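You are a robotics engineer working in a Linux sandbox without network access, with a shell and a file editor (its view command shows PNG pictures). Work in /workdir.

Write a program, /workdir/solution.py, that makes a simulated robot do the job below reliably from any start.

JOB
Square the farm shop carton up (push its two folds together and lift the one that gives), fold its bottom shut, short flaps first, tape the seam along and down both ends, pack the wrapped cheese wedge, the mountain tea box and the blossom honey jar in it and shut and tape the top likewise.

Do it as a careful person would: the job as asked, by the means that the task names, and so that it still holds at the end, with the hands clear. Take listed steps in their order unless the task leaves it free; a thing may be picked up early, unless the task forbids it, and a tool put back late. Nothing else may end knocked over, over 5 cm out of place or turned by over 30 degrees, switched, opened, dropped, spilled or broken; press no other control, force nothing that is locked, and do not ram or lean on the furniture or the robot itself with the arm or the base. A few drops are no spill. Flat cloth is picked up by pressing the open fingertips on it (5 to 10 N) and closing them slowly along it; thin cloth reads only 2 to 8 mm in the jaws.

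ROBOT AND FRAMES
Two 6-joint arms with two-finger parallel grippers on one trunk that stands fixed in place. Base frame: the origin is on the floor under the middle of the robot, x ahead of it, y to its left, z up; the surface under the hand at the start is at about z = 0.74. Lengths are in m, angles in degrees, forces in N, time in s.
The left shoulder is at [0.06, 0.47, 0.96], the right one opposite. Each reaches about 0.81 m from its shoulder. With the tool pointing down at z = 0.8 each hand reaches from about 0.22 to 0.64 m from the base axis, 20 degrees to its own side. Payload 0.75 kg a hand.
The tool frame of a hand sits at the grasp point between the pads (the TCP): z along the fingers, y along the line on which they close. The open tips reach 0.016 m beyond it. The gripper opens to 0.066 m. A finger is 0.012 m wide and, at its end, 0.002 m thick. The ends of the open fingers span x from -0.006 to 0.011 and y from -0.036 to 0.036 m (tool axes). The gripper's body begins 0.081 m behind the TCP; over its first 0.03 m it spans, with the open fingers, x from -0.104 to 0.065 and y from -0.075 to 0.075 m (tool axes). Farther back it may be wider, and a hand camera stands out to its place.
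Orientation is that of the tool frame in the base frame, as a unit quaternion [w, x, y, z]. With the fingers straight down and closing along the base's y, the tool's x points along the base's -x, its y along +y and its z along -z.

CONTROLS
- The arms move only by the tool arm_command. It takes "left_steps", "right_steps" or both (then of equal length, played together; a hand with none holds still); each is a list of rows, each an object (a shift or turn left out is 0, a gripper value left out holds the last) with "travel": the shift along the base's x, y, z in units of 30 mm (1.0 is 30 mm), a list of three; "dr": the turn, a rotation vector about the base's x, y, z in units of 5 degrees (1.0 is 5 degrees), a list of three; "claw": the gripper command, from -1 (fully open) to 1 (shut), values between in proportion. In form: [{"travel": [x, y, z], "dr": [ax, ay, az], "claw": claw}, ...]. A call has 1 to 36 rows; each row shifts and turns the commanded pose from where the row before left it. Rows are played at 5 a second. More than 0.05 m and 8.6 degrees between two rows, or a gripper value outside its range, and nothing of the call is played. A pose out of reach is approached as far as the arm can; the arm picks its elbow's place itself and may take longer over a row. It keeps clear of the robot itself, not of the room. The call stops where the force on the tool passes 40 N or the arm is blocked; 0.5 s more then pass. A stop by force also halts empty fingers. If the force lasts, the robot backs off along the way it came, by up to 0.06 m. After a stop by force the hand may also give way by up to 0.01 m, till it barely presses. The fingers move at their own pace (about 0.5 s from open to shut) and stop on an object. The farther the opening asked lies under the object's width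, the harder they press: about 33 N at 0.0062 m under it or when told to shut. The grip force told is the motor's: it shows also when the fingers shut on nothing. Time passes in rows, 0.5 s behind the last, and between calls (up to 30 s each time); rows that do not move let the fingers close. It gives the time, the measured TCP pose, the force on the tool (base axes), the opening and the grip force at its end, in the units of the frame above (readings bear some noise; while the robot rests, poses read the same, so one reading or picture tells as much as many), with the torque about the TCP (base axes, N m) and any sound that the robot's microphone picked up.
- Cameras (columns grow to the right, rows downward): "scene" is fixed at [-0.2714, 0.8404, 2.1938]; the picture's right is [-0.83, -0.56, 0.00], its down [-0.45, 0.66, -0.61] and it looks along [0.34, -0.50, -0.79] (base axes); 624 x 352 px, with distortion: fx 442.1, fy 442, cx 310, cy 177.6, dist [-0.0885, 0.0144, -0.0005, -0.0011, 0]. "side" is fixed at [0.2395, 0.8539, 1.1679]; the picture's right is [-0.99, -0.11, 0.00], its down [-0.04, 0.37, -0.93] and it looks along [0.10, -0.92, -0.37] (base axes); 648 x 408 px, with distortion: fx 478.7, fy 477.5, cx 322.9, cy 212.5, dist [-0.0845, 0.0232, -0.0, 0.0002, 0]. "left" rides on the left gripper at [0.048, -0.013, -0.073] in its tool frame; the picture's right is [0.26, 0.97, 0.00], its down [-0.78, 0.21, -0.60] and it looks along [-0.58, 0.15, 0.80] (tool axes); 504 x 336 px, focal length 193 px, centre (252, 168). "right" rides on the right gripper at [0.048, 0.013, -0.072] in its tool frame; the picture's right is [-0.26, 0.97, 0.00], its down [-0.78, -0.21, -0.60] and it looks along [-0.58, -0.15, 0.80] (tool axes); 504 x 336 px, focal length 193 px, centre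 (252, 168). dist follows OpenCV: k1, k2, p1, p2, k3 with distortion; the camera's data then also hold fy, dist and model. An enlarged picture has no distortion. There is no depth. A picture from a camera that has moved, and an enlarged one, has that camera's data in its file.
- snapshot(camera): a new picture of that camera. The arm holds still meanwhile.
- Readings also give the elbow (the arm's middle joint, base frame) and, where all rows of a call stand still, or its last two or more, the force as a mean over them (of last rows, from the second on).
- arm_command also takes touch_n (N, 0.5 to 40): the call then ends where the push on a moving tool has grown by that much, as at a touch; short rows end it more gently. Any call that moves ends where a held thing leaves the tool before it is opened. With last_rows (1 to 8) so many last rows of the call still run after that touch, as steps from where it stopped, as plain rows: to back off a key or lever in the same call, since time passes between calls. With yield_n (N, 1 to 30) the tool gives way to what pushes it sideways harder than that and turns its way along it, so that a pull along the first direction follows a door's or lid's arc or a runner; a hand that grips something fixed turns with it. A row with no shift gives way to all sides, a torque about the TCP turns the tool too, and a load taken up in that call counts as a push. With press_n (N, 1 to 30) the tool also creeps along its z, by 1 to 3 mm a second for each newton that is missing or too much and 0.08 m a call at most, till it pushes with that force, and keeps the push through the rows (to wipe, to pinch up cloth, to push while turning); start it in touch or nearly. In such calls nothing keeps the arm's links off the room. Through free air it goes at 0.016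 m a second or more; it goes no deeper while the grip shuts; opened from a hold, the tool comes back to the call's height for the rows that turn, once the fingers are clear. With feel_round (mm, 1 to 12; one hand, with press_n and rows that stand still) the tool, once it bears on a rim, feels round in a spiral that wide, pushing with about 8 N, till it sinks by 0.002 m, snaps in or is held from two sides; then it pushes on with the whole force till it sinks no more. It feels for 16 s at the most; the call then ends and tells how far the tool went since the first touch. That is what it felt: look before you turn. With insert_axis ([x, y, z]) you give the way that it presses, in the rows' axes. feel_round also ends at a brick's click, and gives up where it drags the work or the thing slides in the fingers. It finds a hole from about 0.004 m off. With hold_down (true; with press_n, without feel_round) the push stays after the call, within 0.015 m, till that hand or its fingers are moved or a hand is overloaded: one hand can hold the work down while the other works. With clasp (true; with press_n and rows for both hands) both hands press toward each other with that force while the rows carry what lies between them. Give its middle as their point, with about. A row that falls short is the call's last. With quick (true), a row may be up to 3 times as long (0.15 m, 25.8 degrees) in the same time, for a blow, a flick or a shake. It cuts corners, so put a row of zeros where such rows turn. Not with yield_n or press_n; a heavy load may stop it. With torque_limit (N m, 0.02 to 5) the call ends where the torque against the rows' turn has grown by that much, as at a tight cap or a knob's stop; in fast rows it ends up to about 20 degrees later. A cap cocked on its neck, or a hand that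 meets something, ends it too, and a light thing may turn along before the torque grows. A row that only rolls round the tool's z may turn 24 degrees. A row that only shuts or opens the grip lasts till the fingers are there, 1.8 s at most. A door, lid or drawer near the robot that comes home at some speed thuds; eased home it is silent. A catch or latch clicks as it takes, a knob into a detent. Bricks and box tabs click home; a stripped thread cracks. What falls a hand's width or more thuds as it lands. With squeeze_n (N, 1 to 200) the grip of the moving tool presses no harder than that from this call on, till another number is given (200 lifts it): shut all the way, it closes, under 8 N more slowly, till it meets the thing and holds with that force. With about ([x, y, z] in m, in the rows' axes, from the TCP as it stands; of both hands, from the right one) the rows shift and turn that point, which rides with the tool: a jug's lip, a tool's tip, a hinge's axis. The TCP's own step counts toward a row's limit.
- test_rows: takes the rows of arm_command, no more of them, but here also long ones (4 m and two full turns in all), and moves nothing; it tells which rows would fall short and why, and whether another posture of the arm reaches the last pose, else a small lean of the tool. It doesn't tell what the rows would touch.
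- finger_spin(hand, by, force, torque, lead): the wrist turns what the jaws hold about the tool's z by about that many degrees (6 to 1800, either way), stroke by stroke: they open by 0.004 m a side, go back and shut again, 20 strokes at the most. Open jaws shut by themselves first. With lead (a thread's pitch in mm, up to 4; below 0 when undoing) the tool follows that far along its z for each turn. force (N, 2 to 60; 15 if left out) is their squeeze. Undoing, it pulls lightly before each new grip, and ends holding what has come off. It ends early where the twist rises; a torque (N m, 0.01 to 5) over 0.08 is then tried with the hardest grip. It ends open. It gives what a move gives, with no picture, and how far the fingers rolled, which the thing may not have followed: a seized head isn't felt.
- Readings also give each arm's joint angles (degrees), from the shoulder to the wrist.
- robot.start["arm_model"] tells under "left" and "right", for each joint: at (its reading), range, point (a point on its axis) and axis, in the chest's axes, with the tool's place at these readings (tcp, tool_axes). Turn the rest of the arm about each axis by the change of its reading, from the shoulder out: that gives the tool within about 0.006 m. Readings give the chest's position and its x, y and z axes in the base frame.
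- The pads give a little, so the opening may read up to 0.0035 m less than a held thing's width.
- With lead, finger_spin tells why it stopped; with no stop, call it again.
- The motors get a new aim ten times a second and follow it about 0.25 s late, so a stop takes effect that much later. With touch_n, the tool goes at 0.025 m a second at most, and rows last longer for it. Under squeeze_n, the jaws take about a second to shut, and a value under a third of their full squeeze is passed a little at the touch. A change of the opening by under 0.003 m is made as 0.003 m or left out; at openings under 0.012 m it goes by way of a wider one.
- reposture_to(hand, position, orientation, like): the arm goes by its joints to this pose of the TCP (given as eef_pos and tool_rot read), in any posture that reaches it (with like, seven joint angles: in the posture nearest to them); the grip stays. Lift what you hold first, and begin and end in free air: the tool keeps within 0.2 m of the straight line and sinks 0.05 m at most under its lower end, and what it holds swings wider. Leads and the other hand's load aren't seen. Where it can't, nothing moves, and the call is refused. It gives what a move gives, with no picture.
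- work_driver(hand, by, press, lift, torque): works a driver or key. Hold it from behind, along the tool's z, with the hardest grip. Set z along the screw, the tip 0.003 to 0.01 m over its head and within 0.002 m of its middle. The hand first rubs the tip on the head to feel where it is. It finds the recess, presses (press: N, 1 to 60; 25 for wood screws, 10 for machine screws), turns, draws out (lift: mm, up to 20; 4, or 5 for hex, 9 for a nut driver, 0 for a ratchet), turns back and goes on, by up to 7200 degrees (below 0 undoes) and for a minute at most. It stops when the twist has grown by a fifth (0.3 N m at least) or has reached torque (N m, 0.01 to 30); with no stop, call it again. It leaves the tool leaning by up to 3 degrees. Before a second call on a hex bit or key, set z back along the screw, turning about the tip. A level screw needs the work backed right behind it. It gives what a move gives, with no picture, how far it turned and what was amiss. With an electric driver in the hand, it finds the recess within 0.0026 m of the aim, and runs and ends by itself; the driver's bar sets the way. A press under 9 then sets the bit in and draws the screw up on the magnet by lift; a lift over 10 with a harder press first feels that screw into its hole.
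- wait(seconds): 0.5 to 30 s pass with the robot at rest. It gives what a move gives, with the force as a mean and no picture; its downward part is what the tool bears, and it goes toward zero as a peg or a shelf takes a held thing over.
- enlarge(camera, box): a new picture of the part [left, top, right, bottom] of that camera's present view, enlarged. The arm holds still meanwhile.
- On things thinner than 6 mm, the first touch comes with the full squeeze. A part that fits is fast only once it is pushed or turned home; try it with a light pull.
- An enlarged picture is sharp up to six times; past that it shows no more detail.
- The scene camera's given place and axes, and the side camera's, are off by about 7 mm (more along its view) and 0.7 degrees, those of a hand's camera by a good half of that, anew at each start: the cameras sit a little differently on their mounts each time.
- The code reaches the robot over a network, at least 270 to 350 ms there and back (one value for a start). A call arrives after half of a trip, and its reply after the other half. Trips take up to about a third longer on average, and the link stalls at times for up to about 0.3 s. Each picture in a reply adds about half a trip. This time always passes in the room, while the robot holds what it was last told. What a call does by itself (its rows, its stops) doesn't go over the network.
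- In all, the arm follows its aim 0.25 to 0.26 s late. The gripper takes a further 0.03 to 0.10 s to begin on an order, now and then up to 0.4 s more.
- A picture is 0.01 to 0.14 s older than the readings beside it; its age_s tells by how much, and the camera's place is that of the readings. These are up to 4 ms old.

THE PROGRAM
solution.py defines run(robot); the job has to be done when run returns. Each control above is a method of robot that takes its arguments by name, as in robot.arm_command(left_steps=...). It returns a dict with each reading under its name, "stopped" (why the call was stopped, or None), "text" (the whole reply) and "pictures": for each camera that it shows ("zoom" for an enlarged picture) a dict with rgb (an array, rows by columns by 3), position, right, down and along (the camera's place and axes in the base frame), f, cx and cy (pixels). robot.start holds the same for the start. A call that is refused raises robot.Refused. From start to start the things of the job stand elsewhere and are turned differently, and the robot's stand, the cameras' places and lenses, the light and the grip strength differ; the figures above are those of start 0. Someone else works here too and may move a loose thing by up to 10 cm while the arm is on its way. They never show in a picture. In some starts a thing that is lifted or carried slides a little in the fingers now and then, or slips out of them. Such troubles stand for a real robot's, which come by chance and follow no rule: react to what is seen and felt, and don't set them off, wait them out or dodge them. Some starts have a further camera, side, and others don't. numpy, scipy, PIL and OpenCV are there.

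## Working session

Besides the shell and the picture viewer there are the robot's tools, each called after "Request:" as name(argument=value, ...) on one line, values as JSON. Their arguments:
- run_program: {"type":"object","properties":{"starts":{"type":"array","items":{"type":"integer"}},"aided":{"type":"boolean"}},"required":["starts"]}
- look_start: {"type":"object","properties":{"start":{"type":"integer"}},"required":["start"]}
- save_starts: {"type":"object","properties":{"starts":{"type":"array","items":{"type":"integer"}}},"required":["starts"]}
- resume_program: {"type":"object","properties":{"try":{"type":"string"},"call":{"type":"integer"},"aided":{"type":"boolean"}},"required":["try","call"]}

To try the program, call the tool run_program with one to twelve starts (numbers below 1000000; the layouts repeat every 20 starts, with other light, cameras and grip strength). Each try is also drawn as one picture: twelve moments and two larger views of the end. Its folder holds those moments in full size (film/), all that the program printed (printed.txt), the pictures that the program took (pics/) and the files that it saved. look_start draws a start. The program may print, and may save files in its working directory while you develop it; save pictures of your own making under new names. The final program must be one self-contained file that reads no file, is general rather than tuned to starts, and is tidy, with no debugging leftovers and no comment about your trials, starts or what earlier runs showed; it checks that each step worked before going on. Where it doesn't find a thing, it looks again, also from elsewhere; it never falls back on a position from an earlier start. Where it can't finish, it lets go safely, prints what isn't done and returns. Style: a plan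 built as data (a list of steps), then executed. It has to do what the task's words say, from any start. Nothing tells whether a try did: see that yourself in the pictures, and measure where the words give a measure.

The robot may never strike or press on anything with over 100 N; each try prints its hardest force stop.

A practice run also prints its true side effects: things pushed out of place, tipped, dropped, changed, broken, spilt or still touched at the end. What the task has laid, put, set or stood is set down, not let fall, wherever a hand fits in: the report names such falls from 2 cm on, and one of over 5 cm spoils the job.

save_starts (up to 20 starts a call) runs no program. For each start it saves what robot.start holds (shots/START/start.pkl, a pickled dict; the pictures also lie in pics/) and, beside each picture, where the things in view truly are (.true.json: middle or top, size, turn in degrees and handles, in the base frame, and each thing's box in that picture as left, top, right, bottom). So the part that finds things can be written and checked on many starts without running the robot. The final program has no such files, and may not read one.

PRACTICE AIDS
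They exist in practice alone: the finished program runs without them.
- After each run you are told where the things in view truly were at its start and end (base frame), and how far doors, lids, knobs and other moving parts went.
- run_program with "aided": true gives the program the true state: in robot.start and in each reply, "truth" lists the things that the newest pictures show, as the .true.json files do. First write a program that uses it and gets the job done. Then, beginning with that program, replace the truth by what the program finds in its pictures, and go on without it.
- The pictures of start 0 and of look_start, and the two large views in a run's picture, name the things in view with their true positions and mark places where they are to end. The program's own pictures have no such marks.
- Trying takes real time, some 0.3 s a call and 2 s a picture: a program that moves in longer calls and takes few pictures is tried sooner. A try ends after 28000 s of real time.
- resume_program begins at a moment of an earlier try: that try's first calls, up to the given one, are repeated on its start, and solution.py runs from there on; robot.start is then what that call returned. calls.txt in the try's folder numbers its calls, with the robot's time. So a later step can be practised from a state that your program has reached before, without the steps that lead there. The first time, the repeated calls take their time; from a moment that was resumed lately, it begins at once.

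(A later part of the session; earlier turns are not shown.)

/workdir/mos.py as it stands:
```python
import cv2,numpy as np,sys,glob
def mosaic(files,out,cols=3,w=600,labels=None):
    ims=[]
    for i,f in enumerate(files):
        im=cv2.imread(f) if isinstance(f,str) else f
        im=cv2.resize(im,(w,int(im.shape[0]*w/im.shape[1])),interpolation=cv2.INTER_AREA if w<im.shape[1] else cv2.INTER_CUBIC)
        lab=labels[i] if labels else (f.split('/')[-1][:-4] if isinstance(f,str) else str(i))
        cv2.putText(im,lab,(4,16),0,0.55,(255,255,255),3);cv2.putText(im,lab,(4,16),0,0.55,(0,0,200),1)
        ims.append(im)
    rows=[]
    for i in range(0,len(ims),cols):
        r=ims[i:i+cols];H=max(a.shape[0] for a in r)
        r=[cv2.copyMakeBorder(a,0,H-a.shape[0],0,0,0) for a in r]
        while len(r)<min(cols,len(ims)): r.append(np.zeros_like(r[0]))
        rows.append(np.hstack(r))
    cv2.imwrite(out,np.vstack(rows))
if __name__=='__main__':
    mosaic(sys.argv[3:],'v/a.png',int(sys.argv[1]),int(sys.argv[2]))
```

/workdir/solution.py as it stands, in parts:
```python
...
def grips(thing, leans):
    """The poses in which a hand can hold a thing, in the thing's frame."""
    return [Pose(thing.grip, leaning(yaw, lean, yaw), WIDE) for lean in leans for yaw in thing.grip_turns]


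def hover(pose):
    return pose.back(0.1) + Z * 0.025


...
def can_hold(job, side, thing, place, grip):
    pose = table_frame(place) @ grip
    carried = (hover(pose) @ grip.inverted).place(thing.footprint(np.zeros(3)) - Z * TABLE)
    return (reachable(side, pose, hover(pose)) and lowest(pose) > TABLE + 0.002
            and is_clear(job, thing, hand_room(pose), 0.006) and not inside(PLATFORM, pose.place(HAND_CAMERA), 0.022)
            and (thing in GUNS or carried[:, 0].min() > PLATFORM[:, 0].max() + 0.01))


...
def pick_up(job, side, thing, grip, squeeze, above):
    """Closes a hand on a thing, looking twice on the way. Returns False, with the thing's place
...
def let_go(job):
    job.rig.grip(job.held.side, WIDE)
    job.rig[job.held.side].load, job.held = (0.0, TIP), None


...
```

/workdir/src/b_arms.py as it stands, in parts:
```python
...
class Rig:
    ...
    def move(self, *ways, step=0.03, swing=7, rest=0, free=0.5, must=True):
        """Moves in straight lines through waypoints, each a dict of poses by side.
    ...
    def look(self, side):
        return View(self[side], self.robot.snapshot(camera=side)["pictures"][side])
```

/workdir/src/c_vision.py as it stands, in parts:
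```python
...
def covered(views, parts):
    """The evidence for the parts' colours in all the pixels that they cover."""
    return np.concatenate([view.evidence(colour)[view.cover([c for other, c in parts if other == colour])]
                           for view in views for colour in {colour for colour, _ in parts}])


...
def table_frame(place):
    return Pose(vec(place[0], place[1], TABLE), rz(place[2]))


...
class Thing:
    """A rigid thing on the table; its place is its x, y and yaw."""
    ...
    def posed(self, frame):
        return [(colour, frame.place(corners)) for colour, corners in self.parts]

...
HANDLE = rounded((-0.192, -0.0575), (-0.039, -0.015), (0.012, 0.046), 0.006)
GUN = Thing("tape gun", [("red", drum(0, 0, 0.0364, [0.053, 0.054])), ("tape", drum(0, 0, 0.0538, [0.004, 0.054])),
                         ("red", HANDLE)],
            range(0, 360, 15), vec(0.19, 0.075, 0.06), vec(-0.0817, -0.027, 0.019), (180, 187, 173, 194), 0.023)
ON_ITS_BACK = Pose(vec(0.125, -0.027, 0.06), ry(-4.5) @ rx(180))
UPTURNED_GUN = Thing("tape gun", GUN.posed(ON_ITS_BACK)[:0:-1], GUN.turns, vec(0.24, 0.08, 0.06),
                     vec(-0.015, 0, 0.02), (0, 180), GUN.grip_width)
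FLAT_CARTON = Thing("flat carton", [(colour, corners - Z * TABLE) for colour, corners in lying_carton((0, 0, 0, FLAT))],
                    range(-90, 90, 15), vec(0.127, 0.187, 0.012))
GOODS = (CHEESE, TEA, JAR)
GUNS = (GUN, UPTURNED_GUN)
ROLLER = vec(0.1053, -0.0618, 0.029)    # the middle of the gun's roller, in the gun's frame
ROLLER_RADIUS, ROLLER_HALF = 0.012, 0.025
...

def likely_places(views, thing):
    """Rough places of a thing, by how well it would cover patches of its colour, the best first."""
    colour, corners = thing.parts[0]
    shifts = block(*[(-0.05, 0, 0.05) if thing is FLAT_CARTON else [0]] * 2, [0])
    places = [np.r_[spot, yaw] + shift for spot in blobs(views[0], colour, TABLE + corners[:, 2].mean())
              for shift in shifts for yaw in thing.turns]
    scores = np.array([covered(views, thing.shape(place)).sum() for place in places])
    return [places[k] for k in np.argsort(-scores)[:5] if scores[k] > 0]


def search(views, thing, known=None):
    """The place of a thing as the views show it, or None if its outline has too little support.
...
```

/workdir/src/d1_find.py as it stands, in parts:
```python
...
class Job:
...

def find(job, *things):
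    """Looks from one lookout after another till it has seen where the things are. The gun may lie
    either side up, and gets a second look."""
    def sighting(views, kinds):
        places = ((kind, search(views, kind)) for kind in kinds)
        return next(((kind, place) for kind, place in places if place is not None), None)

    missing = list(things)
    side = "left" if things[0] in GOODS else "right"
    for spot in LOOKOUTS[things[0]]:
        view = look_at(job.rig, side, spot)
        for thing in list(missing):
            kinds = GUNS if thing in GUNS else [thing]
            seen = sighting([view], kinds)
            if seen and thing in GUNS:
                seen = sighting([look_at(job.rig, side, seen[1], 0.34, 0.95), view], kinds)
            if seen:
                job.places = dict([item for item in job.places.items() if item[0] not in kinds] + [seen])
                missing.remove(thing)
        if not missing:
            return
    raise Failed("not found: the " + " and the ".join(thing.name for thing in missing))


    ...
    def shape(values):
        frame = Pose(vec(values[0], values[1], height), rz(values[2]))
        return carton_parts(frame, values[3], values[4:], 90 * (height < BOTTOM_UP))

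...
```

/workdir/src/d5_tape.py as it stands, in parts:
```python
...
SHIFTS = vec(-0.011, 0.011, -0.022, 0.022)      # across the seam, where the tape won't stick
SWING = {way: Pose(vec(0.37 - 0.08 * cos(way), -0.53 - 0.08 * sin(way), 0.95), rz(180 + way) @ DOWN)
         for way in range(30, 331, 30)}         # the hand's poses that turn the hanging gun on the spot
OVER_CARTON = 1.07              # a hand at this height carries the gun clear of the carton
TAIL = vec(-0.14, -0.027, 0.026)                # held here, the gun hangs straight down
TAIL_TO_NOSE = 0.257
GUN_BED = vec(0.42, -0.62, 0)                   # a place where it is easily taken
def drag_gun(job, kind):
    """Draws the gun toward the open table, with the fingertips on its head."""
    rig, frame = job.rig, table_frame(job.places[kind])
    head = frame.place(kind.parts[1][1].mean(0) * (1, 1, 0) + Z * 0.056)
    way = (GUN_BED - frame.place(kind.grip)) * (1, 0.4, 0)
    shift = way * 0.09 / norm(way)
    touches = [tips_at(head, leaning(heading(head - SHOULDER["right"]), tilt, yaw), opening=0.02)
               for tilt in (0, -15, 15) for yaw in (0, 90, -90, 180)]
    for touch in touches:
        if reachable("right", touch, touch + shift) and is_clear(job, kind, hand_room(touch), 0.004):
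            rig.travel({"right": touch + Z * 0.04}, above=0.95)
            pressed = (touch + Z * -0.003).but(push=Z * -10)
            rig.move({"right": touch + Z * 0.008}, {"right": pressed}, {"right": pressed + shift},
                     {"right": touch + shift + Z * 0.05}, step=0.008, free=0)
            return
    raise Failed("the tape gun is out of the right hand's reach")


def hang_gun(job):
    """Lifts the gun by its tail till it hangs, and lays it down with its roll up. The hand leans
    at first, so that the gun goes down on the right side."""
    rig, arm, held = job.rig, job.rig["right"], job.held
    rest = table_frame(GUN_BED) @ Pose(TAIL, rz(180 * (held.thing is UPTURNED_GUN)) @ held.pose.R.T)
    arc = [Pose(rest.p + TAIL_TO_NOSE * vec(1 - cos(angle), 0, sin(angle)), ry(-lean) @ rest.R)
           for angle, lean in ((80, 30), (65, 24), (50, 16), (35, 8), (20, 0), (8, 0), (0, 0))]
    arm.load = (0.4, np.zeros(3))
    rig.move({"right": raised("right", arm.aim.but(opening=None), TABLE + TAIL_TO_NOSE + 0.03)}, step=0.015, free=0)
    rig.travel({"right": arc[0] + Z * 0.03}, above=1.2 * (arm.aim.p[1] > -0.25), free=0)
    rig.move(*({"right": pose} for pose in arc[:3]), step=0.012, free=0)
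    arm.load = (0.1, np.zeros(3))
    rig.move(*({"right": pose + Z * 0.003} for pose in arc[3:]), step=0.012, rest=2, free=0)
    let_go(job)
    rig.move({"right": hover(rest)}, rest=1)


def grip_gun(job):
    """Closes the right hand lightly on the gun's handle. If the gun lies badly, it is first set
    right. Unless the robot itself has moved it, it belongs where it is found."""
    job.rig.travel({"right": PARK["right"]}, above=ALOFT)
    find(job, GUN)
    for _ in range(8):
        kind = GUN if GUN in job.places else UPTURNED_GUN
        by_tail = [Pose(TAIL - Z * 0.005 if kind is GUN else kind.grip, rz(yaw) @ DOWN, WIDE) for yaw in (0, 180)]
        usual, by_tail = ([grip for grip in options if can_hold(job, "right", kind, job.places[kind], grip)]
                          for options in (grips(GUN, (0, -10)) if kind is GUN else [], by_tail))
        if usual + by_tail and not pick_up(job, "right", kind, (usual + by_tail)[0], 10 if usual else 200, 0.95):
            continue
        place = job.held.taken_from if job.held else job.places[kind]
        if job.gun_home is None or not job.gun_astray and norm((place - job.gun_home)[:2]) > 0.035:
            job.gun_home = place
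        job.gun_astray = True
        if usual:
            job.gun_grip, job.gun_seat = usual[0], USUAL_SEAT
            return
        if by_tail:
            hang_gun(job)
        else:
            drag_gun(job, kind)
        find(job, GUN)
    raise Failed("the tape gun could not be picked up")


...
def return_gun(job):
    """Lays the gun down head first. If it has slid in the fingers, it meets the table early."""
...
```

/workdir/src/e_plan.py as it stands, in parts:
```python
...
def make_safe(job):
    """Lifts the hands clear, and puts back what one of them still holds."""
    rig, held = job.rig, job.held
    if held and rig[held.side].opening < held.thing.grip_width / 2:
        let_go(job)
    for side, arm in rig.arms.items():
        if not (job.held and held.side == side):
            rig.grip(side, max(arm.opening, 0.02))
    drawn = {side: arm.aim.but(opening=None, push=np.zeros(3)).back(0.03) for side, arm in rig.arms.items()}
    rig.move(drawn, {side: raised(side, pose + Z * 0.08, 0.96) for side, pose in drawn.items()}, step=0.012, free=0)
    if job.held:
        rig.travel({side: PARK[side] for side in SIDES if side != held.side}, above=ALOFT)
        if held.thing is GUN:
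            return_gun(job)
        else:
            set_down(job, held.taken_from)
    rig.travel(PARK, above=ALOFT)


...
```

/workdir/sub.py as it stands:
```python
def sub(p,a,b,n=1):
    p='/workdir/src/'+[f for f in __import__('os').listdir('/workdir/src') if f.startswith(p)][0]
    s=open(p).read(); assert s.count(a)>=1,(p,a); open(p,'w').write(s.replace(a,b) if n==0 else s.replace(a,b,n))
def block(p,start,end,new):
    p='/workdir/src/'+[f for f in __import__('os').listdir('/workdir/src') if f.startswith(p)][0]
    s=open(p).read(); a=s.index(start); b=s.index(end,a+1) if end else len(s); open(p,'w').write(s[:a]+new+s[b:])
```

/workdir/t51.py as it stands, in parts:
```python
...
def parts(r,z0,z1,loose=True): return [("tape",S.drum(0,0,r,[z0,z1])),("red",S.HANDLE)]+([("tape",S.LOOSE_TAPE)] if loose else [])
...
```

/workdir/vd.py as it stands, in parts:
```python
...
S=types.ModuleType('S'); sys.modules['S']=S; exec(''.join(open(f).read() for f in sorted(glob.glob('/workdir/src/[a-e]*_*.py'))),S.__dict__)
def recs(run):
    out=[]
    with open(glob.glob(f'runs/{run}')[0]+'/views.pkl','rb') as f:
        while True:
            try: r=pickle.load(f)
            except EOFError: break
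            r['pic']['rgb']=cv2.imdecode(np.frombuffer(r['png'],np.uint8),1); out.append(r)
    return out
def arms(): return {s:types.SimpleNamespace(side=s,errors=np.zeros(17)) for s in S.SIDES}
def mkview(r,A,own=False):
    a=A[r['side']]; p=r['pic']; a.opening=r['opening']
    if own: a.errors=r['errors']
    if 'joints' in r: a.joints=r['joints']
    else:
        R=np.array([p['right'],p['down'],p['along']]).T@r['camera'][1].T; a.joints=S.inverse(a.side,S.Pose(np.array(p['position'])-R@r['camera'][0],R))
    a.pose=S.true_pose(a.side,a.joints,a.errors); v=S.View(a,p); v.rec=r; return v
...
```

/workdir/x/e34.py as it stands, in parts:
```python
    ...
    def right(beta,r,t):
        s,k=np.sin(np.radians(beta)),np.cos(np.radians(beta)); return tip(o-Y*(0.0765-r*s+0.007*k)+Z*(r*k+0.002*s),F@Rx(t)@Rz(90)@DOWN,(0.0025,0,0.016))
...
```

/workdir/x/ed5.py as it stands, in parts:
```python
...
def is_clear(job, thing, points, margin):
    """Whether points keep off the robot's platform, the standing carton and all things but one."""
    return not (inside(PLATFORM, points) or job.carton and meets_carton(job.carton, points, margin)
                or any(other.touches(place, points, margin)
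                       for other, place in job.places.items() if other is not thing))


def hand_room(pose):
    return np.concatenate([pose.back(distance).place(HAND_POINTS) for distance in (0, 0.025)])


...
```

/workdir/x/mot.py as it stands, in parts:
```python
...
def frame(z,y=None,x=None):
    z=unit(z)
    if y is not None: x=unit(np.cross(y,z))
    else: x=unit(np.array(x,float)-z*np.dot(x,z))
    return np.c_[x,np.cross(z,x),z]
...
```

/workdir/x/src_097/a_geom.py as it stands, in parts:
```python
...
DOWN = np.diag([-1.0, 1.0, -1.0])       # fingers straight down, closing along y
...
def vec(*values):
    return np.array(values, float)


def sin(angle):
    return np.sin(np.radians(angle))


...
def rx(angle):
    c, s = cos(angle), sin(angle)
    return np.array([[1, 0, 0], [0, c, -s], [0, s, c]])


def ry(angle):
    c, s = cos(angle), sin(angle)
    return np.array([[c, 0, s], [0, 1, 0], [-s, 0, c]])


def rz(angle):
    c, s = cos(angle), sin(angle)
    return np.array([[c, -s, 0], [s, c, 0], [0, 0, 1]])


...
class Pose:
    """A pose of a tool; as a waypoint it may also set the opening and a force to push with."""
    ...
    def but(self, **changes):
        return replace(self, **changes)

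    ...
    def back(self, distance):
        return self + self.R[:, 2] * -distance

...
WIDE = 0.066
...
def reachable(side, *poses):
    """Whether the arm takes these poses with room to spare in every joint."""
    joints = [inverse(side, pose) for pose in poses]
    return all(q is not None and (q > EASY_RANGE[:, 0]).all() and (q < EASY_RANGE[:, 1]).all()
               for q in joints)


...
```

View /workdir/v/a.png

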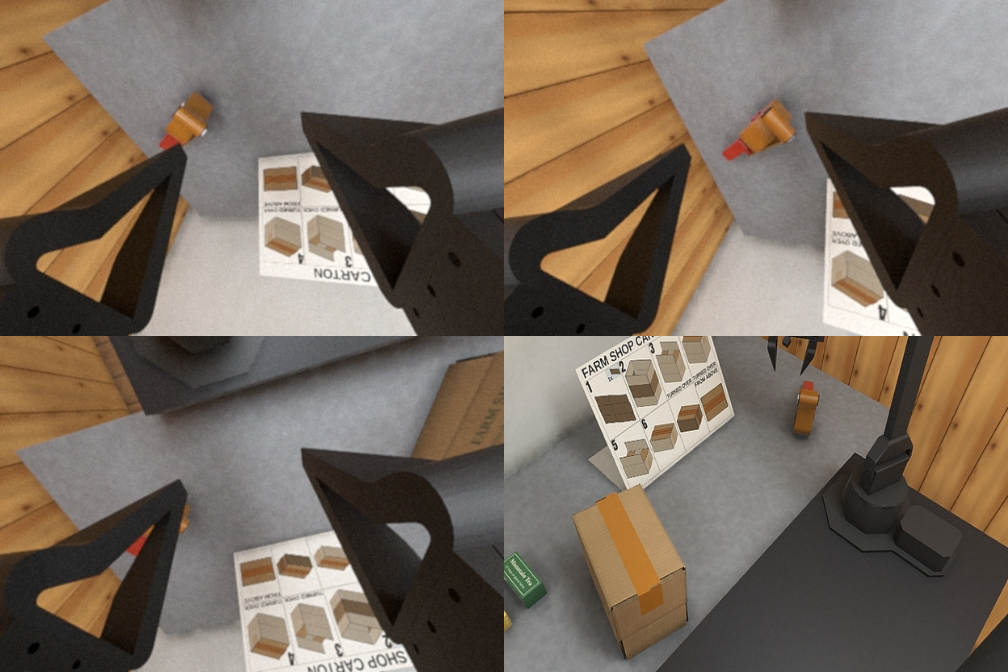

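```bash
cd /workdir; cat > x/e58.py <<'E'
from sub import *
block('c','ON_ITS_BACK =','FLAT_CARTON = Thing','')
sub('c','''GUNS = (GUN, UPTURNED_GUN)
''','')
sub('c','''

def likely_places''','''TAIL = vec(-0.14, -0.027, 0.029)        # held here, the gun hangs straight down


def fallen_gun(roll, pitch, height, grip_width):
    """The gun as it rests on another side, in a frame under its handle."""
    R = ry(pitch) @ rx(roll)
    pose = Pose(Z * height - R @ HANDLE.mean(0) * (1, 1, 0), R)
    grip = np.maximum(pose.place(TAIL), (-1, -1, 0.021))
    return Thing(GUN.name, GUN.posed(pose)[:0:-1], GUN.turns, vec(0.24, 0.08, 0.12), grip, (0, 180), grip_width)


UPTURNED_GUN = fallen_gun(180, -4.5, 0.06, 0.023)
GUN_ON_ROLLER, GUN_ON_ROLL = fallen_gun(90, -7, 0.061, 0.033), fallen_gun(-90, -21.5, 0.054, 0.033)
GUNS = (GUN, UPTURNED_GUN, GUN_ON_ROLLER, GUN_ON_ROLL)


def likely_places''')
block('d1','def find(job','    missing = list(things)','''def sighting(views, kinds):
    """The first of some kinds of a thing with its place, or else the other kind that fits best."""
    place = search(views, kinds[0])
    if place is not None:
        return kinds[0], place
    seen = [(kind, search(views, kind)) for kind in kinds[1:]]
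    return max(((kind, place) for kind, place in seen if place is not None), default=None,
               key=lambda item: covered(views, item[0].shape(item[1])).sum())


def find(job, *things):
    """Looks from one lookout after another till it has seen where the things are. The gun may lie
    any side up, and gets a second look."""
''')
sub('d5','-0.53 - 0.08 * sin(way)','-0.47 - 0.08 * sin(way)')
sub('d5','''TAIL = vec(-0.14, -0.027, 0.026)                # held here, the gun hangs straight down
''','')
sub('d5','head = frame.place(kind.parts[1][1].mean(0) * (1, 1, 0) + Z * 0.056)','head = frame.place(np.r_[kind.parts[1][1].mean(0)[:2], kind.parts[1][1][:, 2].max()])')
sub('d5','rest = table_frame(GUN_BED) @ Pose(TAIL, rz(','rest = table_frame(GUN_BED) @ Pose(TAIL - Z * 0.003, rz(')
sub('d5','''def grip_gun(job):''','''def tipped(kind, place, grip, angle):
    """The hand's pose when it has tipped the gun from its edge toward its side plate."""
    side = 1 if kind is GUN_ON_ROLLER else -1
    edge = Y * side * 0.029
    return table_frame(place) @ Pose(edge, rx(-side * angle)) @ (grip.but(opening=None) + -edge)


def tip_gun(job):
    """Tips the gun from its edge onto its side plate, and lets it slide off the lower finger."""
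    held = job.held
    poses = [tipped(held.thing, held.taken_from, held.pose.inverted, angle) for angle in (15, 30, 45)]
    job.rig.move(*({"right": pose} for pose in poses), step=0.008, swing=4, rest=2, free=0)
    let_go(job)
    job.rig.move({"right": poses[-1].back(0.04)}, {"right": hover(poses[-1])}, step=0.006, free=0)


def grips_to_right(job, kind):
    """The grips on the tail of a gun that lies badly, in which it can be set right."""
    place = job.places[kind]
    options = [Pose(TAIL - Z * 0.008 if kind is GUN else kind.grip, rz(yaw) @ DOWN, WIDE) for yaw in (0, 180)]
    if kind in (GUN_ON_ROLLER, GUN_ON_ROLL):
        ends = [tipped(kind, place, grip, 45) for grip in options]
        options = [grip for grip, end in zip(options, ends)
                   if reachable("right", end, hover(end)) and is_clear(job, kind, hand_room(end), 0.006)]
    return [grip for grip in options if can_hold(job, "right", kind, place, grip)]


def grip_gun(job):''')
block('d5','''        kind = GUN if GUN in job.places else''','''        place = job.held.taken_from if''','''        kind = next(kind for kind in GUNS if kind in job.places)
        usual = [grip for grip in grips(GUN, (0, -10))
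                 if kind is GUN and can_hold(job, "right", GUN, job.places[GUN], grip)]
        fitting = usual or grips_to_right(job, kind)
        if fitting and not pick_up(job, "right", kind, fitting[0], 10 if usual else 200, 0.95):
            continue
''')
sub('d5','''        if by_tail:
            hang_gun(job)
        else:
            drag_gun(job, kind)
''','''        if not fitting:
            drag_gun(job, kind)
        elif kind in (GUN, UPTURNED_GUN):
            hang_gun(job)
        else:
            tip_gun(job)
''')
sub('e','''        if held.thing is GUN:
            return_gun(job)
        else:
''','''        if held.thing is GUN:
            return_gun(job)
        elif held.thing in GUNS:
            let_go(job)
        else:
''')
E
PYTHONPATH=. python3 x/e58.py; python3 - <<'E'
from vd import *
import time
for k in S.GUNS[1:]: print(k.grip,[c[:,2].min().round(3) for _,c in k.parts])
for run,lo,hi in (('098_start24',386,400),):
    A=arms()
    for r in recs(run):
        if lo<r['n']<hi and r['side']=='right':
            v=mkview(r,A,True); t=time.time(); P=[S.search([v],k) for k in S.GUNS]; print(r['n'],P,[p is not None and int(S.covered([v],k.shape(p)).sum()) for k,p in zip(S.GUNS,P)],round(time.time()-t,1))
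E
```

```text
[-0.015  0.     0.021] [np.float64(-0.0), np.float64(0.002)]
[-0.015  0.     0.021] [np.float64(-0.0), np.float64(0.008)]
[-0.014 -0.     0.028] [np.float64(-0.0), np.float64(0.001)]
387 [None, None, None, None] [False, False, False, False] 0.0
389 [None, None, None, array([  0.446,  -0.79 , 119.347])] [False, False, False, 932] 0.1
391 [None, None, None, array([  0.445,  -0.79 , 118.927])] [False, False, False, 113] 0.1
393 [None, None, None, None] [False, False, False, False] 0.0
395 [None, None, None, None] [False, False, False, False] 0.0
397 [None, None, None, None] [False, False, False, False] 0.0
399 [None, None, None, None] [False, False, False, False] 0.0
```

```bash
cd /workdir; wc -l src/*.py; ls runs | tail -5; cat build.py
```

```text
   213 src/a_geom.py
   219 src/b_arms.py
   396 src/c_vision.py
   165 src/d1_find.py
   248 src/d2_goods.py
   238 src/d3_carton.py
   186 src/d4_flaps.py
   482 src/d5_tape.py
    89 src/e_plan.py
   134 src/z_dev.py
  2370 total
097_start30
097_start31
097_start33
097_start35
098_start24
"""python3 build.py [final] [extra files...] [@RUN:STEP]"""
import sys,glob,pickle
args=sys.argv[1:]
src=''.join(open(f).read() for f in sorted(glob.glob('src/[a-e]*_*.py'))).rstrip()+'\n'
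if 'final' not in args:
    for a in args:
        if a[0]=='@':
            r,k=a[1:].split(':'); d=glob.glob(f'runs/{r}*')[0]; h=pickle.load(open(d+'/state.pkl','rb')); k=int(k)
            src+='RESUME=%r\n'%((k,)+h[k],); print('resume',d.split('/')[1],'call',h[k][0])
        elif '=' in a: src+=a+'\n'
    src+=open('src/z_dev.py').read()
    for a in args:
        if a.endswith('.py'): src+='\n'+open(a).read()
open('solution.py','w').write(src)
```

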